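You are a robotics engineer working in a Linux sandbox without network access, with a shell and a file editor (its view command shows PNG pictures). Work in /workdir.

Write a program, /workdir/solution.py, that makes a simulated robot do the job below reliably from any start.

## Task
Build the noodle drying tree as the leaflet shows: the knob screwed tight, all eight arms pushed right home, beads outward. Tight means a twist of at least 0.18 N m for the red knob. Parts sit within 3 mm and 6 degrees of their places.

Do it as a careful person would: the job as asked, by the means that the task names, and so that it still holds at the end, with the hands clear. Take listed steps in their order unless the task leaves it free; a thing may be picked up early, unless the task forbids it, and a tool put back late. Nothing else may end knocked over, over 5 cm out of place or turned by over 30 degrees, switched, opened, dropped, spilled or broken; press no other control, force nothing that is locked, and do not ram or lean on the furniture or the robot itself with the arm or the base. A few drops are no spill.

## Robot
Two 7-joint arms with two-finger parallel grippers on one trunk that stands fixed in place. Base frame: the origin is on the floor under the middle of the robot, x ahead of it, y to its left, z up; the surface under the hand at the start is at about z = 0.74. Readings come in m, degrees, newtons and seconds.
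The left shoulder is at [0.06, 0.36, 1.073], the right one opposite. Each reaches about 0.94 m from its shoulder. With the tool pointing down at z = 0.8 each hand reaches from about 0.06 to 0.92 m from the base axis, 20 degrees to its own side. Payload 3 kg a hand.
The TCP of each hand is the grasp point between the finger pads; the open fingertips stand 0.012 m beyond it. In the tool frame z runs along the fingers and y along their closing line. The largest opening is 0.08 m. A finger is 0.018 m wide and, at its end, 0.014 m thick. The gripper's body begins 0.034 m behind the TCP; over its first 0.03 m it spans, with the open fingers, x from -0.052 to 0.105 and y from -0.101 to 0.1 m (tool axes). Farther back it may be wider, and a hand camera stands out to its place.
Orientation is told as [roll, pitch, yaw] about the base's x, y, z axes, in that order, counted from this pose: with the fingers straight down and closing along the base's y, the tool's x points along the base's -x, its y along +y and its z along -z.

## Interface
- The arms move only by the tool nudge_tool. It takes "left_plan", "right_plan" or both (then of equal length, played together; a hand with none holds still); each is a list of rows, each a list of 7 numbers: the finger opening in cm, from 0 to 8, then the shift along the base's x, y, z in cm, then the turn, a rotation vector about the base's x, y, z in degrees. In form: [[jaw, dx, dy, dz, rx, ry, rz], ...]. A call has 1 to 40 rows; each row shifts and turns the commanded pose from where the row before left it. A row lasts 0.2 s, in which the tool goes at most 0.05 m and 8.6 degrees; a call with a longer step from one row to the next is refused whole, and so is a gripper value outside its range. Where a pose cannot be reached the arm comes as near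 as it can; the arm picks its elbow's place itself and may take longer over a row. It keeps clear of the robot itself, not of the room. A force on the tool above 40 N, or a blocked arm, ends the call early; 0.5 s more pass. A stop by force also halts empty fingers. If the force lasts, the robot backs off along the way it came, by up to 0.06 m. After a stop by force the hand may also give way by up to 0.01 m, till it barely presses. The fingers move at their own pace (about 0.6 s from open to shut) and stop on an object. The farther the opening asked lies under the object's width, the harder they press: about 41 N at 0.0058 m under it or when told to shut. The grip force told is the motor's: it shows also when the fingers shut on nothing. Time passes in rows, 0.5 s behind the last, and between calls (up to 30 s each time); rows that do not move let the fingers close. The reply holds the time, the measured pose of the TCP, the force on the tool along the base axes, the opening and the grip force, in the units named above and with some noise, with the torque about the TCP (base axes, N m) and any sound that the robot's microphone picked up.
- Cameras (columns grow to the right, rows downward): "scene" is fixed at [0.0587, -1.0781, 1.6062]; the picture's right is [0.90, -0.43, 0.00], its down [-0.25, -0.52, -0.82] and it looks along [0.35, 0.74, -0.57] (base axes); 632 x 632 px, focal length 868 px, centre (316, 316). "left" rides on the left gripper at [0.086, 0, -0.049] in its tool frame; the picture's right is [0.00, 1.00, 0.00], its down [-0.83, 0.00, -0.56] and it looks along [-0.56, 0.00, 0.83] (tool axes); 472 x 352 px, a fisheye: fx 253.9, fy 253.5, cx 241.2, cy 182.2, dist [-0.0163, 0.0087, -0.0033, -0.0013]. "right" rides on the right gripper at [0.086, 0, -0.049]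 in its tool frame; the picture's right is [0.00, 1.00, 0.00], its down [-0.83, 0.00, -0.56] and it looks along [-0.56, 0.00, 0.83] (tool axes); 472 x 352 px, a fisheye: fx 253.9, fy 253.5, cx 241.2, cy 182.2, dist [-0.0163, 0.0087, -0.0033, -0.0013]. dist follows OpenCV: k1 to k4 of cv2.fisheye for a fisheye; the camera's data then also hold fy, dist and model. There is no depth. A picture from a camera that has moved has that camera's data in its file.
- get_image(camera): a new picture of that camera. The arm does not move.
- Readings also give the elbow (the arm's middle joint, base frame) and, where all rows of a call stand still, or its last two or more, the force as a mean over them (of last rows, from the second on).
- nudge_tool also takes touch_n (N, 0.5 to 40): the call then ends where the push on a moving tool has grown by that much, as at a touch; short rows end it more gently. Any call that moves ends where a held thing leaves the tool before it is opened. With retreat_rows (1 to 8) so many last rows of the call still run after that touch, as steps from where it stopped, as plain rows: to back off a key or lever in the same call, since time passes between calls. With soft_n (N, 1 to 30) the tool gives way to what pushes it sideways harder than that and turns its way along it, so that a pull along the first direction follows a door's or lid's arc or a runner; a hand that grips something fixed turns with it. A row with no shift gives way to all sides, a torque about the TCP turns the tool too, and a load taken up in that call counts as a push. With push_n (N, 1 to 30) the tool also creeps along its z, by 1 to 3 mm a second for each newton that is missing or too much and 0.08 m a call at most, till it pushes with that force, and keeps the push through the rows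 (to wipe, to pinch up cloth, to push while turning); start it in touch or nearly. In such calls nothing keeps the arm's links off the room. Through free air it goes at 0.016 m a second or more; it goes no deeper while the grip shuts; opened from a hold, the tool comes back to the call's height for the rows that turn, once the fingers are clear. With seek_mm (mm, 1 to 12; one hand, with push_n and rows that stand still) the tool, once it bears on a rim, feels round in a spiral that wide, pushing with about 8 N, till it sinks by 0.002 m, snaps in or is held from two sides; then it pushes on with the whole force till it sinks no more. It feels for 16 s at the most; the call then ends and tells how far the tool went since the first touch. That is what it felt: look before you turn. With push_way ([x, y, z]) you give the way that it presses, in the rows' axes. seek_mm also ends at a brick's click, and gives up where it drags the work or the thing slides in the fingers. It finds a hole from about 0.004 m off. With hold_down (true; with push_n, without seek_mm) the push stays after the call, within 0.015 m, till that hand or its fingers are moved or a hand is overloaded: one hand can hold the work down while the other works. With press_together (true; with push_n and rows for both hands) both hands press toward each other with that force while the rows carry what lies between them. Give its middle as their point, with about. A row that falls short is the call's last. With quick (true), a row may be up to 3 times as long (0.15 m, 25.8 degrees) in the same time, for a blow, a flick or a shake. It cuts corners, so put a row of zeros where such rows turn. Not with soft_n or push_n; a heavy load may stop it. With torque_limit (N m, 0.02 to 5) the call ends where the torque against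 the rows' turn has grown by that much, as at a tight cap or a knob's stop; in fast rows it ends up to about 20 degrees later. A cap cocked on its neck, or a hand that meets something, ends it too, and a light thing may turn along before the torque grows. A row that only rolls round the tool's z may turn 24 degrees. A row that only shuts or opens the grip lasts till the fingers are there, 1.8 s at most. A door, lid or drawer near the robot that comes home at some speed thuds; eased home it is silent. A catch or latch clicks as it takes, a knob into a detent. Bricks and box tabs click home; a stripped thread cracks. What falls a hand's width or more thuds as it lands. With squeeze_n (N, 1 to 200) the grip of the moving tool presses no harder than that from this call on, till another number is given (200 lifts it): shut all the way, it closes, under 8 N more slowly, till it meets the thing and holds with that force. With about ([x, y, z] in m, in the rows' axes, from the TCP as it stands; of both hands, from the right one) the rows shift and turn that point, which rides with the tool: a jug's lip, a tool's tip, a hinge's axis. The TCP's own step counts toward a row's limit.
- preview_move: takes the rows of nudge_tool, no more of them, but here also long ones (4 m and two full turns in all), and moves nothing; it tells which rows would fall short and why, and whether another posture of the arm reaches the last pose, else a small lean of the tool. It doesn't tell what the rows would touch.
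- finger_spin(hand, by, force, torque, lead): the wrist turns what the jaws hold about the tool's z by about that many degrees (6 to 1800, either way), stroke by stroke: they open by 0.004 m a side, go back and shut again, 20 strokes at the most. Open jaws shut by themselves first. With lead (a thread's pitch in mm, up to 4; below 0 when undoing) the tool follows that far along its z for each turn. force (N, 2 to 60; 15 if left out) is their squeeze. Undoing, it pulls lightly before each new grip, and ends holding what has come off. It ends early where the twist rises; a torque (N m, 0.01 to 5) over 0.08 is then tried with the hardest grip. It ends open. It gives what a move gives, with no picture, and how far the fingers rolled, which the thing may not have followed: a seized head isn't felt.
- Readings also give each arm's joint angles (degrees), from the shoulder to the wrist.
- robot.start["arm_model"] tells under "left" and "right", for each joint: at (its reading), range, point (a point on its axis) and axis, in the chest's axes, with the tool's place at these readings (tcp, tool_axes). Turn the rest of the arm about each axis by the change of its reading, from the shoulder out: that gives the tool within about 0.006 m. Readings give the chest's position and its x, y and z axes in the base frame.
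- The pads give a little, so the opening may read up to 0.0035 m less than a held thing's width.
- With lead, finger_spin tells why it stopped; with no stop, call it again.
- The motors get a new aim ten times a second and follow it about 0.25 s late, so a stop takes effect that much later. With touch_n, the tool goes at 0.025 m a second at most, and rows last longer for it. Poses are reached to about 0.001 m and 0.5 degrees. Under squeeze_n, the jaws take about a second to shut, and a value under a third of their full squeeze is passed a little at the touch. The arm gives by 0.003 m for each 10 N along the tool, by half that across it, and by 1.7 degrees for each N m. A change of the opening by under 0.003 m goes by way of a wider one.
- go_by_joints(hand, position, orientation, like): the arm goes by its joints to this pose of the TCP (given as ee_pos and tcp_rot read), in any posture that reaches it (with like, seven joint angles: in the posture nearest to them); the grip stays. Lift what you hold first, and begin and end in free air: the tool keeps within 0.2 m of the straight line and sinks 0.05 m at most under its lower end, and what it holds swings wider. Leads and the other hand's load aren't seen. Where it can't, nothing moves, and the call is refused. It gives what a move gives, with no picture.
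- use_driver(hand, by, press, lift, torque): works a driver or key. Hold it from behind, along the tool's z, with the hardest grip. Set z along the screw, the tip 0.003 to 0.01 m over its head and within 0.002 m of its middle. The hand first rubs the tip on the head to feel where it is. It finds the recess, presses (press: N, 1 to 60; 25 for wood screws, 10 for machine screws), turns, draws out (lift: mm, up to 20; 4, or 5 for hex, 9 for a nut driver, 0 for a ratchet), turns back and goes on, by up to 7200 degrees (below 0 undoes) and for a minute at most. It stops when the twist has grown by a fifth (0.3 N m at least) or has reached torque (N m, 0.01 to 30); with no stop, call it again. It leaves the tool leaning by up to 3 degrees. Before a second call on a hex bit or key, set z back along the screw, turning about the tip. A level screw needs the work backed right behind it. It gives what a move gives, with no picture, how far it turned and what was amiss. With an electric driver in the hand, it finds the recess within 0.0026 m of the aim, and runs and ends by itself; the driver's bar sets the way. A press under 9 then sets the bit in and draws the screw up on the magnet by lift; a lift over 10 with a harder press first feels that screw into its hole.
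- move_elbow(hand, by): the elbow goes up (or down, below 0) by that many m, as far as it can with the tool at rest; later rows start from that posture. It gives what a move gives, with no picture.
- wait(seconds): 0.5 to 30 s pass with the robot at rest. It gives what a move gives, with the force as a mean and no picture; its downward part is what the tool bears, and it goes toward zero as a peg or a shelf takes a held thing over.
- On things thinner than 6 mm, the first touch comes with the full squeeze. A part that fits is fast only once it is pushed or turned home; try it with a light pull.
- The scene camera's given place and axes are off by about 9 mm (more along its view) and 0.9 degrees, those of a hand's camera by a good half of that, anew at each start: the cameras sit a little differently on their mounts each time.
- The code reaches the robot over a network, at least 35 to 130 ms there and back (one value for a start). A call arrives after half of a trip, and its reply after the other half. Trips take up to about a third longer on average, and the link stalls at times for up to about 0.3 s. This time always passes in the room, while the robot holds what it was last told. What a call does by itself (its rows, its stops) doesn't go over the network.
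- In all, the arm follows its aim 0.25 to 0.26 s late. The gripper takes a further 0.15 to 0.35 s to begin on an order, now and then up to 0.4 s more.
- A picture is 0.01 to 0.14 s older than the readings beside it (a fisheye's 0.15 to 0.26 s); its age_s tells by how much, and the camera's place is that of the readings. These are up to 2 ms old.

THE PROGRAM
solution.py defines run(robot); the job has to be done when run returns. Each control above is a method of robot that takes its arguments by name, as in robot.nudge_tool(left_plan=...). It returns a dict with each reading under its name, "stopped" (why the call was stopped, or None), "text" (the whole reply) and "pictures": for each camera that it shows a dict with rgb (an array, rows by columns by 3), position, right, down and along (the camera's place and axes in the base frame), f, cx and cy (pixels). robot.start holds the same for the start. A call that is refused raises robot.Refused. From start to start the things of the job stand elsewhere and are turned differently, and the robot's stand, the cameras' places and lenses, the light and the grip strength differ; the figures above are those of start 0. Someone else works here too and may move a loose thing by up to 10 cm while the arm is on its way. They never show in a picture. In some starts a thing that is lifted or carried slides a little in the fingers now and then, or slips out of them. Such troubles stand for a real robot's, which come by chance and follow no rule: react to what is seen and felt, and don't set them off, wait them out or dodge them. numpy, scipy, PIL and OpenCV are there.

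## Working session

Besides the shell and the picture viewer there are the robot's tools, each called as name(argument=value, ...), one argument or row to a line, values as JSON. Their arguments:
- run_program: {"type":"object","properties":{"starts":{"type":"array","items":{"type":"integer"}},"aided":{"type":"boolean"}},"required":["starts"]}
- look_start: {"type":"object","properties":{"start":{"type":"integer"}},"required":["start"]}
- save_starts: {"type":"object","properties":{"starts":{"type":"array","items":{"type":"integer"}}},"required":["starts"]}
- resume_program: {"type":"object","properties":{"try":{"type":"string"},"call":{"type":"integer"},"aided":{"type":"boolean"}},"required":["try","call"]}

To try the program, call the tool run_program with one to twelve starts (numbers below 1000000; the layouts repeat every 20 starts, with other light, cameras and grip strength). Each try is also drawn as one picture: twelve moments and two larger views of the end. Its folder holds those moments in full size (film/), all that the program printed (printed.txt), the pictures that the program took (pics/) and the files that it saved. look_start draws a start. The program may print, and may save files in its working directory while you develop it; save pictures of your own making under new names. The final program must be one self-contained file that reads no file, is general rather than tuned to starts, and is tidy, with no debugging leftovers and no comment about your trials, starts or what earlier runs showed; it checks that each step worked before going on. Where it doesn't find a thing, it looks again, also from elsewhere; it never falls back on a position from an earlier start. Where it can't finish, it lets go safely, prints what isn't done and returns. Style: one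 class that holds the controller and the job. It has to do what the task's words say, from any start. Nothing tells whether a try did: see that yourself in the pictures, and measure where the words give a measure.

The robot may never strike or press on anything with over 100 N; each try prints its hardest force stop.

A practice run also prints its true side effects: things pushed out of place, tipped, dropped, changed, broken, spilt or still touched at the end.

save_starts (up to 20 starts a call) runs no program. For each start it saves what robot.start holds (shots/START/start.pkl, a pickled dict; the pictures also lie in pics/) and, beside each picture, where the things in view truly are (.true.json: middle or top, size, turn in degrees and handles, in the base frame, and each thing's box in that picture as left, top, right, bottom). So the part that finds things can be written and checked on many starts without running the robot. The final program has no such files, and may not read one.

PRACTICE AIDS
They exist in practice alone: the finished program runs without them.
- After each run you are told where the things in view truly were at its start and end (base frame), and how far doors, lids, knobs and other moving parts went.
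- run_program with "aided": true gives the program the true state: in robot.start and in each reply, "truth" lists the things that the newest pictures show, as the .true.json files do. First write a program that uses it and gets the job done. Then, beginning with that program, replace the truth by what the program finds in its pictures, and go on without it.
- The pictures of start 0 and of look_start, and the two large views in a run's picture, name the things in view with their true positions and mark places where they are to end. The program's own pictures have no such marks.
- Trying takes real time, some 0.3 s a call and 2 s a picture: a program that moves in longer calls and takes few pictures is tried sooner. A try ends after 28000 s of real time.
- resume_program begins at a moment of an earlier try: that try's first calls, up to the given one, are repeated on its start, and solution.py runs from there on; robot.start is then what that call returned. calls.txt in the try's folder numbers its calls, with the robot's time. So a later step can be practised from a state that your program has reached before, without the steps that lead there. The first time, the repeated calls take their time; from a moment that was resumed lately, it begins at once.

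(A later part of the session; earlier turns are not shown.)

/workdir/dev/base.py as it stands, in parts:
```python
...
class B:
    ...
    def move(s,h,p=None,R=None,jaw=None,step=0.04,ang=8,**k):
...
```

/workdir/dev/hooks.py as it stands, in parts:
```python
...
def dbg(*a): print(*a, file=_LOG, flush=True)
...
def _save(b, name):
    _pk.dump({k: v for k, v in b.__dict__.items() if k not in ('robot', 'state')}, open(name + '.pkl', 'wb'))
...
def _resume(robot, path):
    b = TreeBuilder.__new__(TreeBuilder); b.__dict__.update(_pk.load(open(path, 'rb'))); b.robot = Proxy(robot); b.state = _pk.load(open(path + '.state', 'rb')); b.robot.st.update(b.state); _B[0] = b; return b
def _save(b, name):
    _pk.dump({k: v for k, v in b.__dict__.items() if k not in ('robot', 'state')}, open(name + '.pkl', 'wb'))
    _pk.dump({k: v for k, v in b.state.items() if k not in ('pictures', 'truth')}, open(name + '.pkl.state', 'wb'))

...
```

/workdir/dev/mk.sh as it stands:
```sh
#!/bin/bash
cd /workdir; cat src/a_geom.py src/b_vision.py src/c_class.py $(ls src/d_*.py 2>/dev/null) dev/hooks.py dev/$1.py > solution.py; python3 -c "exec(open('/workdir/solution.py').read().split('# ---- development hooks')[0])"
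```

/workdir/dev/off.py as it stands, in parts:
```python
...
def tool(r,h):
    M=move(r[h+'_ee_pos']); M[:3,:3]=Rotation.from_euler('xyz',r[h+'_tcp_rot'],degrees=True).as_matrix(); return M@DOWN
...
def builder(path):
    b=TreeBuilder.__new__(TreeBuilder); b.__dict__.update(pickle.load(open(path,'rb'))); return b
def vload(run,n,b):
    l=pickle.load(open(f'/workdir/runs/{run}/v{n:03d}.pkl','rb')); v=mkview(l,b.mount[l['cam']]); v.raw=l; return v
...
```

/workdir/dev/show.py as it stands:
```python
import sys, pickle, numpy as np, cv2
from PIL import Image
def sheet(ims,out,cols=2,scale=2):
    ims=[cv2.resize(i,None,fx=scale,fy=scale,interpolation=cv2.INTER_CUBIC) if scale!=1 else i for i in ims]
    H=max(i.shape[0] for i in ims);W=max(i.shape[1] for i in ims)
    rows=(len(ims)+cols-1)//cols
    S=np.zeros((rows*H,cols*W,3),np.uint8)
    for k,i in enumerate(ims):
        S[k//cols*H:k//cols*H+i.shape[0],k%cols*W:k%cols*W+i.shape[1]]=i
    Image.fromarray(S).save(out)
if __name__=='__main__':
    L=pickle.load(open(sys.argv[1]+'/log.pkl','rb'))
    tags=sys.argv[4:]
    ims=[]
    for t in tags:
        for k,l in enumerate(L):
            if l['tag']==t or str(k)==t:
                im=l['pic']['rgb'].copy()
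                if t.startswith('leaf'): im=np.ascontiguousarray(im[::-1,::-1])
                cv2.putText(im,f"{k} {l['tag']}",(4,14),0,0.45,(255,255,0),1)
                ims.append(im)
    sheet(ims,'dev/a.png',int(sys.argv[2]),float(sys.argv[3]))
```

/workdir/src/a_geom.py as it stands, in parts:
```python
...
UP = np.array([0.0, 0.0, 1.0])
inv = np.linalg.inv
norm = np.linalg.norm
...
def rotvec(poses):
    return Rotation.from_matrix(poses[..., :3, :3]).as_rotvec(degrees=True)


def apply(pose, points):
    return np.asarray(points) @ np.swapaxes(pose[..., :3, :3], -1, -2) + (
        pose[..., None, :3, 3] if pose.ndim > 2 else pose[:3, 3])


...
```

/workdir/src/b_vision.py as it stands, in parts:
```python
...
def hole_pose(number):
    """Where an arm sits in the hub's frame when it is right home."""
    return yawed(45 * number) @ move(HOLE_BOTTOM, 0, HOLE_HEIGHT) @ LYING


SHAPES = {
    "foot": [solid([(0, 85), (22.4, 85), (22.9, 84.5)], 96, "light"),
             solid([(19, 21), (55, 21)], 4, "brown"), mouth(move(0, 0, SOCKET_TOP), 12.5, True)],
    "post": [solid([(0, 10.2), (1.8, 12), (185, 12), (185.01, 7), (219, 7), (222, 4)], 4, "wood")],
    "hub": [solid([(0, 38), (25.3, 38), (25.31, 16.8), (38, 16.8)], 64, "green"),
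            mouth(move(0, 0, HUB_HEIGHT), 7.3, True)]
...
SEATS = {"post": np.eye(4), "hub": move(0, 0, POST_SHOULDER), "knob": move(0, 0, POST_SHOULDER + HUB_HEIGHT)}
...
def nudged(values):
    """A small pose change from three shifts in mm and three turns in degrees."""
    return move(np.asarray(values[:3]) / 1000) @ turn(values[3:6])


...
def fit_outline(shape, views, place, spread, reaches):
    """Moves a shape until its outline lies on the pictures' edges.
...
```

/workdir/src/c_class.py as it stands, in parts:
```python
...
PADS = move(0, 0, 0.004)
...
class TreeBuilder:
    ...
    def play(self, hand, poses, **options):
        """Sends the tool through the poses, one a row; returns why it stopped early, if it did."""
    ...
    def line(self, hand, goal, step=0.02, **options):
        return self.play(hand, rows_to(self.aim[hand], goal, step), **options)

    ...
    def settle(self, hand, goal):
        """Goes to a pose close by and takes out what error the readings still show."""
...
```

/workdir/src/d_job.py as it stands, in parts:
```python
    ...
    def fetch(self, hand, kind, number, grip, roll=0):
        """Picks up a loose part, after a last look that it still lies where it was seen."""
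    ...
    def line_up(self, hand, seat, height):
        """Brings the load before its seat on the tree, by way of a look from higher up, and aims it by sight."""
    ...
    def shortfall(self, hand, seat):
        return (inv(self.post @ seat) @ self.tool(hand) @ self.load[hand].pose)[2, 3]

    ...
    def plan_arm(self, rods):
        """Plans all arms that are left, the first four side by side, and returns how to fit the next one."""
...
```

View /workdir/dev/a.png

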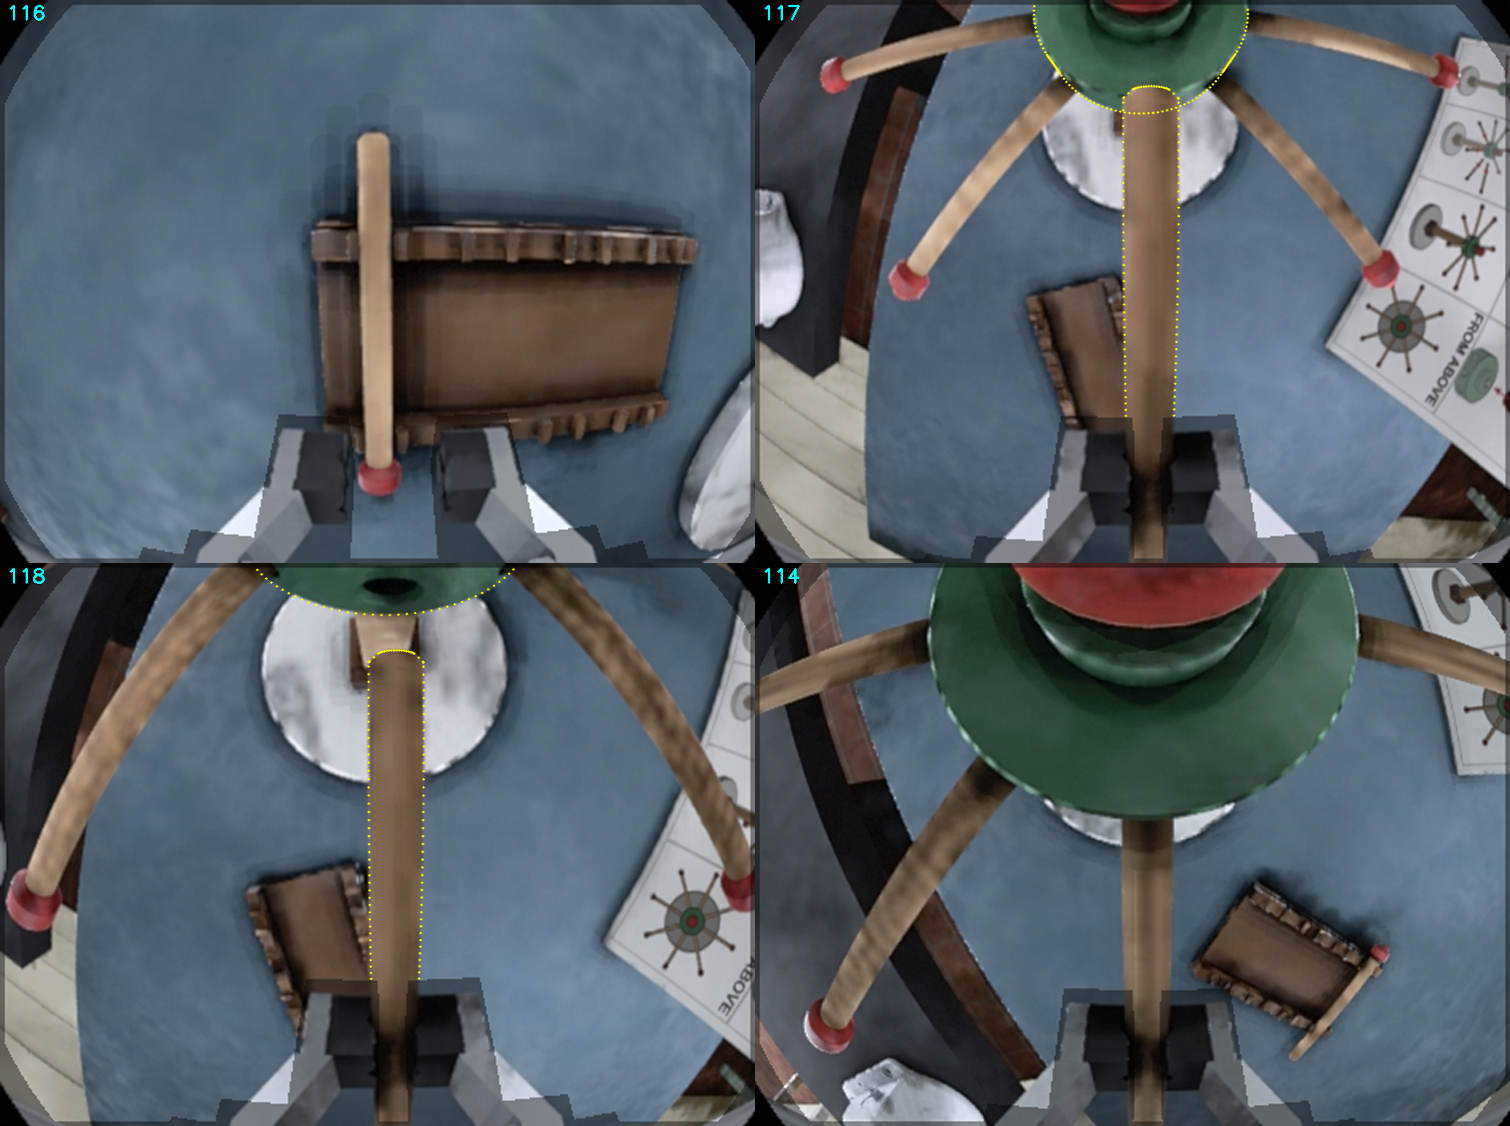

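```bash
cd /workdir; grep -E "touch_n': (3.5|4.5|5.5)" -A1 runs/022_start1/trace.txt | sed -e 's/nudge_ //; s/  */ /g; s/ q\[[^]]*\]//; s/(0\.[0-9]s)//; s/(right hand)//; s/(left hand)//' | grep -v '^--' | paste - - | cut -c1-130; for s in 2 5; do echo; grep -E "touch_n': (3.5|4.5|5.5)" -A1 runs/022_start$s/trace.txt | sed -e 's/nudge_ //; s/  */ /g; s/ q\[[^]]*\]//; s/(0\.[0-9]s)//; s/(right hand)//; s/(left hand)//' | grep -v '^--' | paste - - | cut -c1-130; done; sed -n 1,12p dev/e2.py; grep -a 'short\|reach' runs/003_start0/printed.txt | cut -c1-500 | head -8
```

```text
 #311 t726 l n40 p[552.8 -34.7 966.6] F[2.1, 0.5, -0.8] w0.0091 {'touch_n': 3.5} row 31 : touch 	shortfall -3.7 
 #315 t730 l n13 p[547.7 -36.6 968.9] F[3.5, -0.1, -1.3] w0.0091 {'touch_n': 4.5} row 10 : touch 	 #319 picture 81 left drying arm
 #341 t776 l n40 p[502.5 15.8 966.7] F[-0.6, 2.0, 0.3] w0.0089 {'touch_n': 3.5} row 30 : touch 	shortfall -4.4 
 #345 t780 l n13 p[501.6 13.7 968.7] F[0.4, 2.2, 0.3] w0.0089 {'touch_n': 4.5} row 6 : touch 	 #347 picture 87 left drying arm in 
 #369 t828 r n40 p[433.7 16.6 967.4] F[-0.6, 1.2, -1.2] w0.0091 {'touch_n': 3.5} row 30 : touch 	shortfall -4.6 
 #393 t877 r n40 p[383.5 -31.7 966.9] F[-1.5, -0.1, 0.2] w0.0089 {'touch_n': 3.5} row 30 : touch 	shortfall -4.6 
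 #397 t881 r n13 p[386.4 -32.6 969.1] F[-2.3, 0.4, -0.2] w0.0089 {'touch_n': 4.5} row 6 : touch 	 #399 picture 98 right drying arm
 #425 t936 l n40 p[ 372.8 -104.9 965.4] F[0.4, 0.1, -2.1] w0.0089 {'touch_n': 3.5} row 21 : touch 	shortfall 6.1 
 #429 t942 l n21 p[385.7 -99.3 967.5] F[-3.6, -1.0, -1.4] w0.0089 {'touch_n': 4.5} row 19 : touch 	 #431 picture 104 left drying a
 #454 t987 r n40 p[ 570. -106.9 968.8] F[0.9, -1.2, -0.2] w0.0089 {'touch_n': 3.5} row 12 : touch 	shortfall 18.5 
 #457 t992 r n40 p[ 572.2 -107.2 971.8] F[0.3, -0.2, -0.4] w0.0089 {'touch_n': 3.5} row 10 : touch 	shortfall 20.7 
 #461 t999 r n40 p[ 571.2 -105.8 969.7] F[0.7, -1.6, -0.5] w0.0089 {'touch_n': 3.5} row 13 : touch 	shortfall 19.2 
 #465 t1005 r n40 p[ 567.9 -108.5 968.7] F[-0.7, -0.7, 0.1] w0.0089 {'touch_n': 3.5} row 13 : touch 	shortfall 17.1 
 #469 t1015 r n40 p[550.8 -98.9 967.7] F[0.7, -1.7, -1.0] w0.0089 {'touch_n': 3.5} row 28 : touch 	shortfall -2.4 
 #495 t1064 l n40 p[ 433.2 -149. 966.9] F[-0.1, -1.4, -0.9] w0.0093 {'touch_n': 3.5} row 32 : touch 	shortfall -6.2 
 #521 t1106 r n40 p[ 506.7 -166.7 967.5] F[-0.2, 0.6, -2.3] w0.0091 {'touch_n': 3.5} row 17 : touch 	shortfall 12.0 
 #524 t1113 r n40 p[ 507.1 -165.8 968.7] F[-1.3, 0.9, -0.7] w0.0091 {'touch_n': 3.5} row 17 : touch 	shortfall 11.4 
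 #530 t1122 r n40 p[ 510.9 -169.5 968.4] F[0.3, -0.4, -0.1] w0.0091 {'touch_n': 3.5} row 14 : touch 	shortfall 16.2 
 #534 t1129 r n40 p[ 506.8 -172. 968.3] F[1.3, -2.8, 0.4] w0.0091 {'touch_n': 3.5} row 14 : touch 	shortfall 17.0 
 #539 t1136 r n40 p[ 510. -172.3 967.3] F[-0.4, -1.6, 2.0] w0.0091 {'touch_n': 3.5} row 13 : touch 	shortfall 18.5 
 #543 t1143 r n40 p[ 507.9 -168.7 969.9] F[0.4, 0.5, -1.4] w0.0091 {'touch_n': 3.5} row 15 : touch 	shortfall 14.4 
 #615 t1288 l n17 p[377.8 -36.7 966.9] F[-1.5, 1.8, 1.5] w0.009 {'touch_n': 4.5} row 9 : touch 	 #617 picture 138 left drying arm 
 #619 t1293 l n16 p[380.8 -39.2 969.6] F[-3.2, 3.0, 1.8] w0.009 {'touch_n': 5.5} row 8 : touch 	 #621 picture 139 left drying arm 

 #202 t536 l n40 p[623.3 61.8 967.7] F[3.0, 0.5, -0.8] w0.009 {'touch_n': 3.5} row 15 : touch 	shortfall 15.9 
 #205 t542 l n40 p[615.9 62.9 968.4] F[-0.9, 0.4, -2.8] w0.009 {'touch_n': 3.5} row 20 : touch 	shortfall 8.4 
 #209 t548 l n15 p[607.4 63.2 965.4] F[2.0, 0.1, 0.7] w0.009 {'touch_n': 4.5} row 12 : touch 	 #212 picture 46 left drying arm in 
 #214 t554 l n16 p[598.6 63.4 969.3] F[4.1, -0.1, 1.9] w0.009 {'touch_n': 5.5} row 13 : touch 	 #217 picture 47 left drying arm in
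 #238 t602 l n40 p[581.4 132.7 967.9] F[0.5, 0.6, 0.8] w0.0089 {'touch_n': 3.5} row 31 : touch 	shortfall -3.8 
 #263 t648 l n40 p[522.1 163. 966.3] F[0.2, 1.0, 0.6] w0.0088 {'touch_n': 3.5} row 30 : touch 	shortfall -4.3 
 #286 t694 r n40 p[453.8 140.2 968.5] F[-1.0, 0.9, -1.1] w0.009 {'touch_n': 3.5} row 32 : touch 	shortfall -4.7 
 #290 t698 r n13 p[454.4 137.9 970.7] F[-1.8, 2.4, -1.0] w0.009 {'touch_n': 4.5} row 6 : touch 	 #292 picture 63 right drying arm 
 #315 t748 r n40 p[424.2 80.5 967. ] F[-2.2, -0.1, -0.8] w0.0091 {'touch_n': 3.5} row 31 : touch 	shortfall -5.6 
 #339 t796 r n40 p[447.1 14.9 969.7] F[-2.6, -1.1, -0.7] w0.0093 {'touch_n': 3.5} row 31 : touch 	shortfall -5.2 
 #364 t847 l n40 p[506.6 -16.3 965.3] F[-0.3, -2.7, -1.1] w0.0091 {'touch_n': 3.5} row 31 : touch 	shortfall -4.9 
 #390 t893 r n40 p[573.7 7.5 969. ] F[0.4, -1.9, 0.1] w0.0092 {'touch_n': 3.5} row 33 : touch 	shortfall -7.3 

 #203 t573 r n40 p[471. -66.9 967.9] F[2.1, 0.3, -0.7] w0.0093 {'touch_n': 3.5} row 33 : touch 	shortfall -5.0 
 #229 t623 l n40 p[434.1 -9.7 966.7] F[-0.4, 2.1, -0.4] w0.0093 {'touch_n': 3.5} row 33 : touch 	shortfall -6.0 
 #255 t677 r n40 p[365.2 5.3 966.6] F[-0.4, 2.9, -0.6] w0.0091 {'touch_n': 3.5} row 31 : touch 	shortfall -4.6 
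 #280 t727 r n40 p[308.5 -31.6 966.3] F[0.2, -0.7, 0.4] w0.0094 {'touch_n': 3.5} row 30 : touch 	shortfall -4.8 
 #305 t780 l n40 p[294.8 -97.2 965.4] F[-2.8, -0.1, 0.1] w0.0092 {'touch_n': 3.5} row 30 : touch 	shortfall -5.0 
 #328 t828 l n40 p[ 328.7 -158.1 967.4] F[0.5, -0.9, -0.4] w0.0091 {'touch_n': 3.5} row 25 : touch 	shortfall 0.6 
 #332 t833 l n13 p[ 331.9 -154.2 967.4] F[0.3, -3.1, -2.1] w0.0091 {'touch_n': 4.5} row 11 : touch 	 #334 picture 71 left drying a
 #355 t878 l n40 p[ 402. -170.3 966.7] F[-0.1, -2.6, -0.9] w0.0088 {'touch_n': 3.5} row 33 : touch 	shortfall -5.7 
 #381 t927 r n40 p[ 457.1 -131.8 968.8] F[1.1, -0.2, -0.2] w0.0089 {'touch_n': 3.5} row 32 : touch 	shortfall -6.8 
def run(robot):
    b=B(robot)
    b.move('left',[0.5,0.3,1.05])
    tgt=np.array([0.5,-0.3,0.95])
    p0=b.pose('right')[0]
    b.move('right',tgt)
    for i in range(4):
        o=b.note(robot.wait(seconds=0.5)); print((b.pose('right')[0]-tgt)*1000,o['right_tcp_rot'],o['right_contact_force'],o['right_wrist_torque'])
    print(o['text'])
    for i in range(3):
        o=b.note(robot.nudge_tool(right_plan=[[8,0,0,4.5,0,0,0]]*2)); print((b.pose('right')[0]-tgt)*1000,o['right_tcp_rot'])
        o=b.note(robot.nudge_tool(right_plan=[[8,0,0,-4.5,0,0,0]]*2)); print((b.pose('right')[0]-tgt)*1000,o['right_tcp_rot'])
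{'stopped': None, 'text': 'right hand would fall short: row 3 (row 3: the arm is stretched; short by 0.384 m and 0.0 degrees; no clear posture reaches the last pose from here)', 'right hand would fall short': 'row 3 (row 3: the arm is stretched; short by 0.384 m and 0.0 degrees; no clear posture reaches the last pose from here)', 'truth': [{'name': 'marble foot', 'centre': [0.531, -0.043, 0.767], 'size': [0.17, 0.17, 0.055], 'yaw': 174.0, 'tilt': 0, 'foot_top_z': [0.74, 0.795]}, {'name': 'square
{'stopped': None, 'text': 'right hand would fall short: row 1 (row 1: joint 2, 7 at its end (1 is at the shoulder); short by 0.001 m and 6.0 degrees; another posture of the arm reaches the last pose)', 'right hand would fall short': 'row 1 (row 1: joint 2, 7 at its end (1 is at the shoulder); short by 0.001 m and 6.0 degrees; another posture of the arm reaches the last pose)', 'truth': [{'name': 'marble foot', 'centre': [0.531, -0.043, 0.767], 'size': [0.17, 0.17, 0.055], 'yaw': 174.0, 'tilt': 0
```

```bash
cd /workdir; cat > dev/ih.py <<'E'
exec(open('/workdir/dev/off.py').read())
import os
for run in sys.argv[1:]:
    b=builder(f'runs/{run}/stock.pkl'); prev=-5
    for f in sorted(glob.glob(f'runs/{run}/l[0-9]*.pkl')):
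        n=int(f[-7:-4]); L=pickle.load(open(f,'rb'))
        if L['kind']!='arm': continue
        if n!=prev+1: start=L['pose']; print()
        prev=n; v=vload(run,n,b)
        slid=lambda x: PADS@nudged(x)@inv(PADS)
        fit=fit_outline(SHAPES['arm'],[v],lambda x,_:inv(b.mount[v.hand])@slid(x)@start,(5,2,5,.5,8,2),(8,4,2.5,2))
        p=slid(fit.values)@start; tip=(inv(start)@p)[:3,3]*1000
        t=[t for t in v.raw['truth'] if t['name']=='drying arm']; t=min(t,key=lambda t:norm(np.array(t['centre'])-v.tool[:3,3]))
        e=(v.tool@start)[:3,:3].T@(np.array(t['centre'])-apply(v.tool@start,[0,0,.069]))*1000
        print(f"{n} {v.hand[0]} s{fit.support:.2f} x{fit.values[0]:5.1f} z{fit.values[2]:5.1f} p{fit.values[4]:5.1f} tip{np.round(tip,1)} true{np.round(e,1)}{t['tilt']}",end=' | ')
    print()
E
python3 dev/ih.py 022_start1 022_start2 022_start5
```

```text
78 l s0.98 x  0.8 z -1.4 p -1.4 tip[ 0.4 -0.1 -0.3] true[-0.7  0.  -0. ]90 | 79 l s1.00 x  0.8 z -1.6 p -1.9 tip[ 0.8 -0.1 -0.2] true[-0.1 -0.4  0. ]90 | 
84 l s1.00 x  0.9 z -1.4 p -1.3 tip[ 0.3 -0.1 -0.4] true[-0.1  0.1  0.1]90 | 85 l s1.00 x  1.0 z -1.9 p -1.7 tip[ 0.3 -0.1 -0.3] true[-0.6 -0.  -0.3]90 | 
90 r s0.96 x  0.9 z -1.2 p -1.1 tip[ 0.1  0.  -0.5] true[-0.8 -0.3 -0.1]90 | 91 r s0.89 x  0.4 z -1.5 p -1.0 tip[-0.1  0.1  0.1] true[-1.   0.1  0. ]90 | 
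95 r s0.99 x  0.9 z -1.4 p -1.9 tip[ 0.9  0.2 -0.3] true[-0.7  0.4  0. ]90 | 96 r s0.85 x  0.6 z -1.1 p -1.6 tip[ 1.   0.2 -0.2] true[-1.1  0.2 -0.5]90 | 
101 l s0.97 x  1.1 z -1.6 p -1.9 tip[ 0.9 -0.1 -0.4] true[-1.2  0.3  0.3]90 | 102 l s0.92 x  0.8 z -1.3 p -1.9 tip[ 1.2 -0.1 -0.3] true[-0.8 -0.4 -0.4]90 | 
107 r s0.99 x  0.4 z -0.4 p -0.8 tip[ 0.5 -0.  -0.2] true[-0.3  0.3 -0.2]89 | 108 r s0.93 x  0.5 z -0.5 p -1.3 tip[ 1.2  0.  -0.3] true[-0.5  0.   0.7]89 | 
112 l s0.97 x  0.6 z -1.0 p -1.1 tip[ 0.4 -0.1 -0.2] true[-0.9  0.1 -0. ]90 | 113 l s1.00 x  0.6 z -1.3 p -1.7 tip[ 0.9 -0.1 -0.1] true[-0.6  0.  -0.1]90 | 
117 r s1.00 x  0.4 z -0.1 p -0.9 tip[ 1.1  0.2 -0.3] true[-0.  -0.1 -0.1]90 | 118 r s0.78 x  0.4 z -0.4 p -1.5 tip[ 1.5  0.3 -0.2] true[-0.4 -0.4  0.4]91 | 

43 l s0.96 x  0.2 z -0.5 p -1.3 tip[ 1.3 -0.2 -0. ] true[-0.4 -0.5 -0.3]90 | 44 l s0.82 x  0.1 z -0.3 p -1.8 tip[ 2.2 -0.5  0.1] true[-0.4 -0.1  0.1]90 | 
50 l s0.94 x -0.4 z  0.2 p -2.7 tip[ 4.1 -0.   0.4] true[ 1.5 -0.   0.7]89 | 51 l s0.82 x -0.1 z  0.2 p -3.2 tip[ 4.7 -0.2  0.1] true[ 2.5  0.  -0.2]91 | 
55 l s0.99 x  0.4 z -2.4 p -1.1 tip[-0.8 -0.2  0.5] true[-0.5  0.2 -0.1]90 | 56 l s0.97 x  0.5 z -2.1 p -1.9 tip[ 0.5 -0.2  0.3] true[-1.  -0.2  0.1]90 | 
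60 r s0.83 x  0.0 z  0.5 p -0.3 tip[ 1.   0.3 -0.2] true[ 0.5 -0.3  0. ]90 | 61 r s0.92 x  0.4 z -0.0 p -1.5 tip[ 1.9  0.3 -0.3] true[ 0.8  0.4 -0. ]90 | 
66 r s0.88 x  0.4 z -0.5 p -2.1 tip[ 2.3  0.4 -0.2] true[-0.8 -0.3 -0.3]90 | 67 r s0.92 x  0.6 z -0.4 p -2.6 tip[ 3.   0.4 -0.4] true[-1.1 -0.2  0.5]90 | 
71 r s0.86 x  0.0 z  0.4 p  0.0 tip[ 0.3  0.1 -0.2] true[-1.1  0.5  0.2]89 | 72 r s0.83 x  0.1 z  0.7 p -0.8 tip[ 1.7  0.2 -0.2] true[-0.7  0.1  0.5]89 | 
76 l s1.00 x  0.3 z -1.0 p -0.8 tip[ 0.1 -0.1  0.1] true[-1.4 -0.4 -0.1]90 | 77 l s0.91 x  0.1 z -1.3 p -1.5 tip[ 0.8 -0.2  0.3] true[-0.5  0.   0.3]90 | 
81 r s0.92 x -0.2 z  0.8 p -0.2 tip[ 1.1  0.5 -0. ] true[-0.7 -0.4  0.1]90 | 82 r s0.84 x -0.3 z  1.2 p -0.7 tip[ 2.2  0.4 -0.1] true[-0.4  0.1  0.5]90 | 

43 r s1.00 x  0.1 z -0.5 p -0.3 tip[-0.  -0.1  0.1] true[-0.3  0.2  0.1]90 | 44 r s1.00 x -0.2 z -0.2 p -0.2 tip[ 0.2 -0.1  0.3] true[-0.5  0.1  0.3]90 | 
48 l s1.00 x  0.3 z -1.0 p -0.0 tip[-1.1  0.3  0. ] true[-1.   0.5 -0.3]90 | 49 l s0.91 x  0.5 z -1.2 p -0.4 tip[-0.7  0.2 -0. ] true[-0.9 -0.5  0. ]90 | 
53 r s0.97 x -0.3 z -0.3 p  0.6 tip[-0.9  0.3  0.4] true[-1.   0.4 -0.2]90 | 54 r s0.78 x  0.0 z -0.8 p -0.7 tip[0.2 0.3 0.4] true[-0.5  0.3 -0.3]90 | 
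58 r s1.00 x  0.5 z -1.5 p -0.6 tip[-0.7  0.1  0.1] true[-0.9  0.  -0.6]90 | 59 r s0.95 x  0.2 z -1.1 p -0.1 tip[-0.9  0.1  0.2] true[-1.  -0.1 -0.1]90 | 
63 l s0.99 x  1.0 z -1.9 p -1.4 tip[-0.1  0.4 -0.3] true[-0.9  0.4  0. ]90 | 64 l s0.86 x  0.8 z -1.5 p -1.0 tip[-0.2  0.3 -0.3] true[-2.   0.5 -0.4]90 | 
68 l s0.98 x  0.8 z -1.0 p -1.4 tip[ 0.7  0.3 -0.4] true[-0.5  0.  -0.4]89 | 69 l s0.88 x  0.7 z -1.2 p -1.4 tip[ 0.6  0.2 -0.3] true[-0.6  0.3 -0.1]90 | 
74 l s1.00 x  0.5 z -1.0 p -1.3 tip[ 0.8  0.3 -0.1] true[-1.1 -0.4 -0. ]90 | 75 l s0.85 x  0.3 z -0.5 p -0.8 tip[ 0.6  0.3 -0.1] true[-0.6 -0.2  0.2]90 | 
79 r s1.00 x  0.2 z  0.6 p  0.5 tip[-0.2  0.2 -0.4] true[-1.   0.4 -0.6]90 | 80 r s0.80 x -2.1 z -0.7 p  0.8 tip[-0.6  0.2  2.1] true[-1.4 -0.3 -0.3]90 | 
```

```bash
cd /workdir; ls runs/022_start1/step*.pkl | tr '\n' ' '; cat > dev/r4.py <<'E'
def true_depth(b, hole):
    T = b.state.get('truth') or []
    hub = [t for t in T if t['name'] == 'green hub'][0]; tool = b.tool(HAND)
    arm = min([t for t in T if t['name'] == 'drying arm'], key=lambda t: norm(np.array(t['centre']) - tool[:3, 3]))
    return f"out {norm(np.subtract(arm['centre'], hub['centre'])[:2])*1000-83:.1f} z{arm['centre'][2]*1000:.0f} t{arm['tilt']} hub {np.array(hub['centre'][:2])*1000}"
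def run(robot):
    global HAND
    b = _resume(robot, '/workdir/runs/022_start1/step0503.pkl'); _save(b, 'stock')
    b.state.update(robot.start)
    plan = b.plan_arm(b.loose['arm']); hand = HAND = plan.hand; seat = SEATS['hub'] @ hole_pose(plan.hole)
    b.fetch(hand, 'arm', plan.rod, plan.grip, plan.roll); keep = move(-0.0007 * (inv(b.tool(hand))[:3,:3] @ -UP)) @ b.load[hand].pose
    b.line_up(hand, seat, 0.075); load = b.load[hand]; load.pose = keep
    _save(b, 'front'); dbg('FRONT', _N[0])
    target = b.post @ seat; axis = target[:3, 2]; gap = 0.031
    def rows(n, step): return [move(-axis * step * (k + 1)) @ b.aim[hand] for k in range(n)]
    def soft():
        return b.play(hand, rows(36, 0.0011), soft_n=1, touch_n=4)
    def plain():
        return b.play(hand, rows(36, 0.0011), touch_n=4)
    def push():
        b.play(hand, rows(4, 0.002)); a = b.aim[hand]
        return b.play(hand, [a] * 25, push_n=4, push_way=(-axis).tolist())
    def pushsoft():
        b.play(hand, rows(4, 0.002)); a = b.aim[hand]
        return b.play(hand, [a] * 25, push_n=4, push_way=(-axis).tolist(), soft_n=1)
    def wiggle():
        b.play(hand, rows(4, 0.002)); a = b.aim[hand]
        return b.play(hand, [move(UP * 0.002 * np.sin(k * np.pi / 4)) @ a for k in range(1, 33)], push_n=4, push_way=(-axis).tolist())
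    for x in (0, -2, 2):
        for m in (plain, soft, push, pushsoft, wiggle):
            start = target @ nudged([x, 0, 1000 * gap, 0, 0, 0]) @ inv(load.pose)
            b.settle(hand, start); t0 = b.state['time_s']
            try: r = m()
            except robot.Refused as e: print(m.__name__, 'refused', e); continue
            b.aim[hand] = b.tool(hand); d = inv(target) @ b.tool(hand) @ load.pose
            F = b.state[hand + '_contact_force']
            print(x, m.__name__, f"{b.state['time_s']-t0:.0f}s tip{d[:3,3]*1000} rot{rotvec(d)} F{F}", true_depth(b, plan.hole), (r or '')[-30:] and 'stop')
            b.line(hand, target @ nudged([-0.3, 0, 1000 * d[2,3] + 3, 0, 0, 0]) @ inv(load.pose), 0.002)
            b.line(hand, target @ nudged([-0.3, 0, 1000 * gap, 0, 0, 0]) @ inv(load.pose), 0.002)
E
dev/mk.sh r4
```

```text
runs/022_start1/step0000.pkl runs/022_start1/step0044.pkl runs/022_start1/step0086.pkl runs/022_start1/step0170.pkl runs/022_start1/step0198.pkl runs/022_start1/step0225.pkl runs/022_start1/step0228.pkl runs/022_start1/step0234.pkl runs/022_start1/step0293.pkl runs/022_start1/step0324.pkl runs/022_start1/step0352.pkl runs/022_start1/step0377.pkl runs/022_start1/step0404.pkl runs/022_start1/step0436.pkl runs/022_start1/step0476.pkl runs/022_start1/step0503.pkl runs/022_start1/step0545.pkl runs/022_start1/step0549.pkl runs/022_start1/step0561.pkl runs/022_start1/step0582.pkl runs/022_start1/step0594.pkl runs/022_start1/step0606.pkl runs/022_start1/step0626.pkl 
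```

resume_program(
  try="022_start1",
  call=503,
  aided=true,
)

```text
start 1: the program crashed; ended at 935 s after 2 calls; force stops 0; side effects: none; picture: runs/023_start1/film.png
truly, at the start (base frame, m): marble foot middle [0.467, -0.067, 0.767], turned 23.0 degrees; square post middle [0.583, 0.251, 0.752], turned 85.0 degrees; green hub middle [0.641, -0.091, 0.759], turned 17.0 degrees; drying arm middle [0.44, 0.203, 0.763], turned -78.0 degrees; drying arm middle [0.447, 0.164, 0.763], turned -78.0 degrees; drying arm middle [0.455, 0.126, 0.763], turned -78.0 degrees; drying arm middle [0.463, 0.089, 0.763], turned -78.0 degrees; drying arm middle [0.473, -0.256, 0.763], turned -55.0 degrees; drying arm middle [0.496, -0.288, 0.763], turned -55.0 degrees; drying arm middle [0.518, -0.319, 0.763], turned -55.0 degrees; drying arm middle [0.539, -0.348, 0.763], turned -55.0 degrees; red knob middle [0.489, -0.471, 0.757], turned -94.0 degrees; notched rest middle [0.511, -0.299, 0.751], turned -55.0 degrees; notched rest middle [0.457, 0.147, 0.751], turned -78.0 degrees; leaflet middle [0.843, 0.0, 0.873], turned -95.0 degrees
truly, at the end (base frame, m): marble foot middle [0.467, -0.067, 0.767], turned 23.0 degrees; square post middle [0.467, -0.068, 0.88], turned -157.0 degrees; green hub middle [0.467, -0.067, 0.969], turned 23.0 degrees; drying arm middle [0.474, -0.238, 0.768], turned 48.0 degrees; drying arm middle [0.389, -0.097, 0.961], turned 110.0 degrees; drying arm middle [0.545, -0.037, 0.961], turned -70.0 degrees; drying arm middle [0.499, 0.009, 0.961], turned -23.0 degrees; drying arm middle [0.473, -0.257, 0.763], turned -54.0 degrees; drying arm middle [0.438, 0.038, 0.763], turned -30.0 degrees; drying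 arm middle [0.518, -0.319, 0.763], turned -54.0 degrees; drying arm middle [0.54, -0.349, 0.763], turned -54.0 degrees; red knob middle [0.489, -0.471, 0.757], turned -94.0 degrees; notched rest middle [0.512, -0.3, 0.751], turned -54.0 degrees; leaflet middle [0.843, 0.0, 0.873], turned -95.0 degrees
Traceback (most recent call last):
  File "solution.py", line 1585, in run
    b.fetch(hand, 'arm', plan.rod, plan.grip, plan.roll); keep = move(-0.0007 * (inv(b.tool(hand))[:3,:3] @ -UP)) @ b.load[hand].pose
    ~~~~~~~^^^^^^^^^^^^^^^^^^^^^^^^^^^^^^^^^^^^^^^^^^^^^
  File "solution.py", line 1157, in fetch
    self.travel(hand, move(0.06 * UP) @ pose @ grip)
    ~~~~~~~~~~~^^^^^^^^^^^^^^^^^^^^^^^^^^^^^^^^^^^^^
  File "solution.py", line 823, in travel
    raise RuntimeError(f"the {hand} arm was held up on its way ({stopped or 'fell short'})")
RuntimeError: the right arm was held up on its way (fell short)
```

```bash
cd /workdir; grep -E 'plan_arm|STEP' runs/022_start5/trace.txt | cut -c1-50 | tr '\n' ' '; sed -i 's#022_start1/step0503#022_start5/step0313#' dev/r4.py; ls runs/022_start5/step*.pkl | tr '\n' ' '
```

```text
STEP call 0 t0 STEP call 86 t178 STEP call 119 t244 STEP call 146 t295 STEP call 186 t526 plan_arm right hole 0 rod 0 grip [-3.8  0.  81.4]z STEP call 210 t580 plan_arm left hole 1 rod 3 grip [-3.8  0.  81.4]z[ STEP call 237 t631 plan_arm right hole 2 rod 0 grip [-3.5  0.  82. ]z STEP call 262 t684 plan_arm right hole 3 rod 1 grip [-3.8  0.  81.4]z STEP call 287 t734 plan_arm left hole 4 rod 1 grip [-3.8  0.  81.4]z[ STEP call 312 t788 plan_arm left hole 5 rod 1 grip [-3.8  0.  81.4]z[ STEP call 339 t840 plan_arm left hole 6 rod 1 grip [-3.8  0.  81.4]z[ STEP call 363 t887 plan_arm right hole 7 rod 0 grip [-3.5  0.  82. ]z STEP call 388 t935 STEP call 400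 t953 STEP call 400 t953 runs/022_start5/step0000.pkl runs/022_start5/step0086.pkl runs/022_start5/step0119.pkl runs/022_start5/step0146.pkl runs/022_start5/step0186.pkl runs/022_start5/step0210.pkl runs/022_start5/step0237.pkl runs/022_start5/step0262.pkl runs/022_start5/step0287.pkl runs/022_start5/step0312.pkl runs/022_start5/step0339.pkl runs/022_start5/step0363.pkl runs/022_start5/step0388.pkl runs/022_start5/step0400.pkl 
```

```bash
cd /workdir; sed -i 's#022_start5/step0313#022_start5/step0312#' dev/r4.py; dev/mk.sh r4
```

```text
(no output)
```

resume_program(
  try="022_start5",
  call=312,
  aided=true,
)

```text
start 5: the program ran to its end; ended at 1014 s after 99 calls; force stops 0; side effects: noodle arm1 is still touched; picture: runs/024_start5/film.png
truly, at the start (base frame, m): marble foot middle [0.384, -0.083, 0.767], turned 102.0 degrees; square post middle [0.508, 0.333, 0.752], turned 65.0 degrees; green hub middle [0.587, -0.235, 0.759], turned 137.0 degrees; drying arm middle [0.343, 0.348, 0.763], turned -105.0 degrees; drying arm middle [0.333, 0.309, 0.763], turned -105.0 degrees; drying arm middle [0.323, 0.272, 0.763], turned -105.0 degrees; drying arm middle [0.314, 0.236, 0.763], turned -105.0 degrees; drying arm middle [0.314, -0.23, 0.763], turned -93.0 degrees; drying arm middle [0.312, -0.27, 0.763], turned -93.0 degrees; drying arm middle [0.31, -0.308, 0.763], turned -93.0 degrees; drying arm middle [0.308, -0.344, 0.763], turned -93.0 degrees; red knob middle [0.533, -0.396, 0.757], turned -149.0 degrees; leaflet middle [0.694, 0.084, 0.873], turned -92.0 degrees; notched rest middle [0.334, 0.29, 0.751], turned -105.0 degrees
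truly, at the end (base frame, m): marble foot middle [0.384, -0.083, 0.767], turned 102.0 degrees; square post middle [0.383, -0.083, 0.88], turned 102.0 degrees; green hub middle [0.384, -0.083, 0.969], turned 102.0 degrees; drying arm middle [0.431, -0.015, 0.961], turned -35.0 degrees; drying arm middle [0.322, -0.177, 0.964], turned 146.0 degrees; drying arm middle [0.302, -0.099, 0.961], turned 100.0 degrees; drying arm middle [0.314, 0.237, 0.763], turned -105.0 degrees; drying arm middle [0.465, -0.067, 0.961], turned -79.0 degrees; drying arm middle [0.313, -0.267, 0.763], turned -93.0 degrees; drying arm middle [0.372, 0.011, 0.766], turned 27.0 degrees; drying arm middle [0.308, -0.344, 0.763], turned -93.0 degrees; red knob middle [0.383, -0.083, 1.005], turned -156.0 degrees; notched rest middle [0.317, -0.286, 0.751], turned -93.0 degrees
0 plain 4s tip[-0.89  0.63 14.46] rot[ 0.28 -0.04 -0.04] F[-1.8, -1.5, 2.9] out 21.8 z964 t90 hub [387. -77.] stop
0 soft 4s tip[-0.72 -1.13 14.78] rot[-0.35  0.06 -0.13] F[-0.2, -0.8, -0.1] out 21.6 z964 t90 hub [388. -77.] stop
0 push 7s tip[-0.1   0.38 -3.74] rot[ 0.18 -0.04 -0.04] F[0.2, -0.1, -0.6] out 1.3 z963 t91 hub [387. -80.] 
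0 pushsoft 7s tip[-1.34 -1.28 -7.43] rot[-0.19  0.06  0.06] F[-2.0, -2.9, 1.5] out 0.8 z964 t90 hub [388. -76.] 
0 wiggle 8s tip[-0.96  0.08 -7.25] rot[-0.32 -0.14 -0.04] F[-2.2, -3.0, 1.4] out 0.2 z964 t90 hub [388. -77.] 
-2 plain 8s tip[-1.99 -0.93 -6.69] rot[-0.29  0.16  0.06] F[-0.4, -0.6, 0.3] out 1.3 z965 t90 hub [388. -77.] 
-2 soft 8s tip[-1.89  0.23 -6.83] rot[0.25 0.16 0.15] F[-2.5, -1.8, -0.1] out 0.8 z965 t90 hub [388. -77.] 
-2 push 7s tip[-1.91  0.2  -7.76] rot[ 0.25 -0.04  0.15] F[-1.5, -2.0, -0.3] out 0.8 z965 t89 hub [388. -76.] 
-2 pushsoft 7s tip[-1.87  0.69 -8.06] rot[ 0.15 -0.14  0.15] F[-2.2, -2.4, -0.7] out 0.8 z965 t89 hub [389. -76.] 
-2 wiggle 8s tip[-2.17 -0.27 -8.2 ] rot[-0.02 -0.14 -0.32] F[-1.7, -1.7, -0.2] out -0.1 z965 t89 hub [389. -76.] 
2 plain 4s tip[ 0.8  -0.9  17.07] rot[-0.19  0.26  0.06] F[-2.0, -1.1, 3.5] out 23.5 z962 t90 hub [388. -78.] stop
2 soft 4s tip[-0.19 -0.44 15.79] rot[0.31 0.46 0.06] F[-0.8, -1.0, 0.2] out 22.1 z963 t90 hub [388. -78.] stop
2 push 7s tip[ 0.59 -0.76 15.33] rot[-0.02  0.26 -0.04] F[-2.2, -2.7, 1.7] out 23.8 z962 t90 hub [388. -76.] 
2 pushsoft 7s tip[ 0.   -0.54 -0.13] rot[ 0.05 -0.04 -0.13] F[1.0, -0.1, 0.4] out -0.1 z963 t90 hub [384. -83.] 
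2 wiggle 8s tip[ 1.47 -0.54 -0.86] rot[ 0.12 -0.44  0.34] F[-0.9, -3.3, 1.8] out 8.0 z963 t92 hub [388. -76.]
```

```bash
cd /workdir; grep -E 'measure_load|in tool' runs/024_start5/trace.txt | head -5 | cut -c1-200; python3 - <<'E'
s=open('/workdir/dev/r4.py').read()
s=s[:s.index('    def soft():')]+'''    def trial(x, y, pitch):
        b.settle(hand, target @ nudged([x, y, 1000 * gap, 0, pitch, 0]) @ inv(load.pose)); t0 = b.state['time_s']
        b.play(hand, rows(40, 0.0012), touch_n=3); out = [f"{b.shortfall(hand, seat)*1000:.1f}"]
        for k in range(5):
            before = b.shortfall(hand, seat)
            b.play(hand, [b.aim[hand]] * 14, push_n=4, push_way=(-axis).tolist(), soft_n=1); b.aim[hand] = b.tool(hand)
            out.append(f"{b.shortfall(hand, seat)*1000:.1f}")
            if before - b.shortfall(hand, seat) < 0.0007: break
        d = inv(target) @ b.tool(hand) @ load.pose
        print(x, y, pitch, f"{b.state['time_s']-t0:.0f}s", *out, f"tip{d[:2,3]*1000} rot{rotvec(d)[1]:.1f}", true_depth(b, plan.hole))
        b.line(hand, target @ nudged([-0.7, 0, 1000 * d[2,3] + 5, 0, 0, 0]) @ inv(load.pose), 0.002)
        b.line(hand, target @ nudged([-0.7, 0, 1000 * gap, 0, 0, 0]) @ inv(load.pose), 0.002)
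    for a in [(0,0,0),(-2,0,0),(-3.5,0,0),(-5,0,0),(2,0,0),(3.5,0,0),(-1,3,0),(-1,-3,0),(-1,0,2.5),(-1,0,-2.5)]: trial(*a)
'''
open('/workdir/dev/r4.py','w').write(s)
E
dev/mk.sh r4
```

```text
  #3 picture 1 left drying arm in tool [-10.8  -0.6  64.2] tilt 90 TRUE hub [384. -83.] 102.0 1:-0.3/2 4:0.5/2 0:-0.6/2
  #10 picture 2 left drying arm in tool [10.66  0.23  6.82] tilt 90 TRUE hub [384. -83.] 102.0 1:-0.3/2 4:0.5/2 0:-0.6/2
measure_load arm n1 first sup 0.97 sh[0.97  nan] sc 0.15 change [ 0.14  0.25 -0.83][-0.05  0.1   0.14]
  #13 picture 3 left drying arm in tool [10.53  0.04  7.05] tilt 90 TRUE hub [384. -83.] 102.0 1:-0.3/2 5:36.3/0 4:0.5/2 0:-0.6/2
measure_load arm n1 first sup 0.83 sh[0.83  nan] sc 0.15 change [ 0.09 -0.01 -0.07][ 0.   -0.51 -0.  ]
```

resume_program(
  try="022_start5",
  call=312,
  aided=true,
)

```text
start 5: the program ran to its end; ended at 1027 s after 89 calls; force stops 0; side effects: noodle arm1 is still touched; picture: runs/025_start5/film.png
truly, at the start (base frame, m): marble foot middle [0.384, -0.083, 0.767], turned 102.0 degrees; square post middle [0.508, 0.333, 0.752], turned 65.0 degrees; green hub middle [0.587, -0.235, 0.759], turned 137.0 degrees; drying arm middle [0.343, 0.348, 0.763], turned -105.0 degrees; drying arm middle [0.333, 0.309, 0.763], turned -105.0 degrees; drying arm middle [0.323, 0.272, 0.763], turned -105.0 degrees; drying arm middle [0.314, 0.236, 0.763], turned -105.0 degrees; drying arm middle [0.314, -0.23, 0.763], turned -93.0 degrees; drying arm middle [0.312, -0.27, 0.763], turned -93.0 degrees; drying arm middle [0.31, -0.308, 0.763], turned -93.0 degrees; drying arm middle [0.308, -0.344, 0.763], turned -93.0 degrees; red knob middle [0.533, -0.396, 0.757], turned -149.0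 degrees; leaflet middle [0.694, 0.084, 0.873], turned -92.0 degrees; notched rest middle [0.334, 0.29, 0.751], turned -105.0 degrees
truly, at the end (base frame, m): marble foot middle [0.384, -0.083, 0.767], turned 102.0 degrees; square post middle [0.384, -0.083, 0.88], turned 102.0 degrees; green hub middle [0.384, -0.083, 0.969], turned 102.0 degrees; drying arm middle [0.431, -0.014, 0.961], turned -35.0 degrees; drying arm middle [0.321, -0.177, 0.963], turned 146.0 degrees; drying arm middle [0.302, -0.098, 0.961], turned 99.0 degrees; drying arm middle [0.314, 0.237, 0.763], turned -105.0 degrees; drying arm middle [0.466, -0.065, 0.961], turned -77.0 degrees; drying arm middle [0.313, -0.267, 0.763], turned -93.0 degrees; drying arm middle [0.373, 0.012, 0.766], turned 27.0 degrees; drying arm middle [0.308, -0.344, 0.763], turned -93.0 degrees; red knob middle [0.384, -0.083, 1.005], turned -156.0 degrees; notched rest middle [0.317, -0.286, 0.751], turned -93.0 degrees
0 0 0 14s -6.0 -8.4 -8.4 tip[-1.47 -0.05] rot-0.1 out -0.1 z965 t90 hub [388. -76.]
-2 0 0 14s -6.3 -8.1 -8.1 tip[-1.48  0.69] rot-0.1 out 0.8 z965 t90 hub [389. -76.]
-3.5 0 0 14s 13.9 0.7 -7.9 -8.4 tip[-2.18  0.24] rot-0.1 out -0.1 z965 t89 hub [389. -76.]
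-5 0 0 14s 15.0 5.2 -8.2 -8.5 tip[-2.32  0.19] rot-0.0 out -0.1 z965 t89 hub [389. -76.]
2 0 0 17s 17.9 13.9 -1.6 -8.5 -8.6 tip[-1.02 -0.15] rot-2.6 out -0.1 z967 t87 hub [389. -76.]
3.5 0 0 10s 17.6 15.7 15.6 tip[2.77 0.51] rot0.1 out 24.6 z960 t90 hub [389. -76.]
-1 3 0 14s -5.3 -8.0 -8.7 tip[-2.12  0.92] rot-0.0 out 0.2 z965 t89 hub [389. -76.]
-1 -3 0 14s -5.5 -8.3 -8.9 tip[-2.31 -1.04] rot-0.0 out -0.1 z965 t90 hub [388. -75.]
-1 0 2.5 14s 15.0 -0.2 -1.7 -2.3 tip[-2.43 -0.19] rot1.7 out 5.8 z963 t91 hub [388. -76.]
-1 0 -2.5 14s -7.1 -8.5 -8.7 tip[-1.34  0.22] rot-2.8 out -0.1 z968 t87 hub [389. -76.]
```

```bash
cd /workdir; sed -i 's/(5,2,5,.5,8,2)/(3,.5,4,.5,.5,.5)/' dev/ih.py; python3 dev/ih.py 022_start1 022_start2 022_start5 | sed -e 's/ [lr] s/ s/g; s/x *[-0-9.]* z *[-0-9.]* p *[-0-9.]* //g'
```

```text
78 s0.98 tip[-0.4 -0.1 -0.1] true[-0.7  0.  -0. ]90 | 79 s1.00 tip[-0.2 -0.1 -0.1] true[-0.1 -0.4  0. ]90 | 
84 s1.00 tip[-0.5 -0.1 -0.3] true[-0.1  0.1  0.1]90 | 85 s0.99 tip[-0.7 -0.1 -0.2] true[-0.6 -0.  -0.3]90 | 
90 s0.96 tip[-0.6  0.  -0.3] true[-0.8 -0.3 -0.1]90 | 91 s0.90 tip[-0.8  0.1  0.2] true[-1.   0.1  0. ]90 | 
95 s0.99 tip[-0.   0.2 -0.2] true[-0.7  0.4  0. ]90 | 96 s0.86 tip[0.  0.3 0.1] true[-1.1  0.2 -0.5]90 | 
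101 s0.98 tip[-0.1 -0.1 -0.3] true[-1.2  0.3  0.3]90 | 102 s0.88 tip[ 0.2 -0.1 -0.3] true[-0.8 -0.4 -0.4]90 | 
107 s0.99 tip[ 0.   0.  -0.1] true[-0.3  0.3 -0.2]89 | 108 s0.92 tip[ 0.2  0.  -0.1] true[-0.5  0.   0.7]89 | 
112 s0.97 tip[-0.2 -0.2 -0.1] true[-0.9  0.1 -0. ]90 | 113 s1.00 tip[-0.  -0.2  0. ] true[-0.6  0.  -0.1]90 | 
117 s1.00 tip[ 0.5  0.2 -0.2] true[-0.  -0.1 -0.1]90 | 118 s0.78 tip[ 0.7  0.2 -0. ] true[-0.4 -0.4  0.4]91 | 

43 s0.94 tip[ 0.3 -0.2  0.2] true[-0.4 -0.5 -0.3]90 | 44 s0.86 tip[ 1.  -0.4  0.4] true[-0.4 -0.1  0.1]90 | 
50 s0.95 tip[2.  0.  0.8] true[ 1.5 -0.   0.7]89 | 51 s0.81 tip[ 2.  -0.   0.8] true[ 2.5  0.  -0.2]91 | 
55 s0.99 tip[-1.5 -0.1  0.6] true[-0.5  0.2 -0.1]90 | 56 s0.96 tip[-0.9 -0.1  0.6] true[-1.  -0.2  0.1]90 | 
60 s0.83 tip[ 0.7  0.3 -0.2] true[ 0.5 -0.3  0. ]90 | 61 s0.83 tip[ 0.9  0.3 -0.2] true[ 0.8  0.4 -0. ]90 | 
66 s0.85 tip[0.8 0.4 0. ] true[-0.8 -0.3 -0.3]90 | 67 s0.84 tip[ 0.9  0.4 -0.1] true[-1.1 -0.2  0.5]90 | 
71 s0.88 tip[ 0.4  0.2 -0.2] true[-1.1  0.5  0.2]89 | 72 s0.83 tip[ 0.5  0.3 -0. ] true[-0.7  0.1  0.5]89 | 
76 s1.00 tip[-0.6 -0.   0.2] true[-1.4 -0.4 -0.1]90 | 77 s0.84 tip[-0.6 -0.1  0.7] true[-0.5  0.   0.3]90 | 
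81 s0.92 tip[ 0.9  0.5 -0. ] true[-0.7 -0.4  0.1]90 | 82 s0.82 tip[1.2 0.4 0.1] true[-0.4  0.1  0.5]90 | 

43 s1.00 tip[-0.2 -0.1  0.2] true[-0.3  0.2  0.1]90 | 44 s1.00 tip[ 0.1 -0.   0.2] true[-0.5  0.1  0.3]90 | 
48 s1.00 tip[-1.1  0.3  0.1] true[-1.   0.5 -0.3]90 | 49 s0.91 tip[-1.   0.2  0. ] true[-0.9 -0.5  0. ]90 | 
53 s0.97 tip[-0.5  0.3  0.3] true[-1.   0.4 -0.2]90 | 54 s0.79 tip[-0.2  0.3  0.5] true[-0.5  0.3 -0.3]90 | 
58 s1.00 tip[-1.   0.1  0.1] true[-0.9  0.  -0.6]90 | 59 s0.95 tip[-1.   0.1  0.2] true[-1.  -0.1 -0.1]90 | 
63 s0.99 tip[-0.9  0.3 -0.1] true[-0.9  0.4  0. ]90 | 64 s0.87 tip[-0.8  0.3 -0.1] true[-2.   0.5 -0.4]90 | 
68 s0.99 tip[-0.2  0.2 -0.2] true[-0.5  0.  -0.4]89 | 69 s0.88 tip[-0.3  0.2 -0.1] true[-0.6  0.3 -0.1]90 | 
74 s1.00 tip[-0.1  0.3  0. ] true[-1.1 -0.4 -0. ]90 | 75 s0.85 tip[0.1 0.3 0. ] true[-0.6 -0.2  0.2]90 | 
79 s1.00 tip[ 0.1  0.2 -0.5] true[-1.   0.4 -0.6]90 | 80 s0.79 tip[-0.1  0.2  1.8] true[-1.4 -0.3 -0.3]90 | 
```

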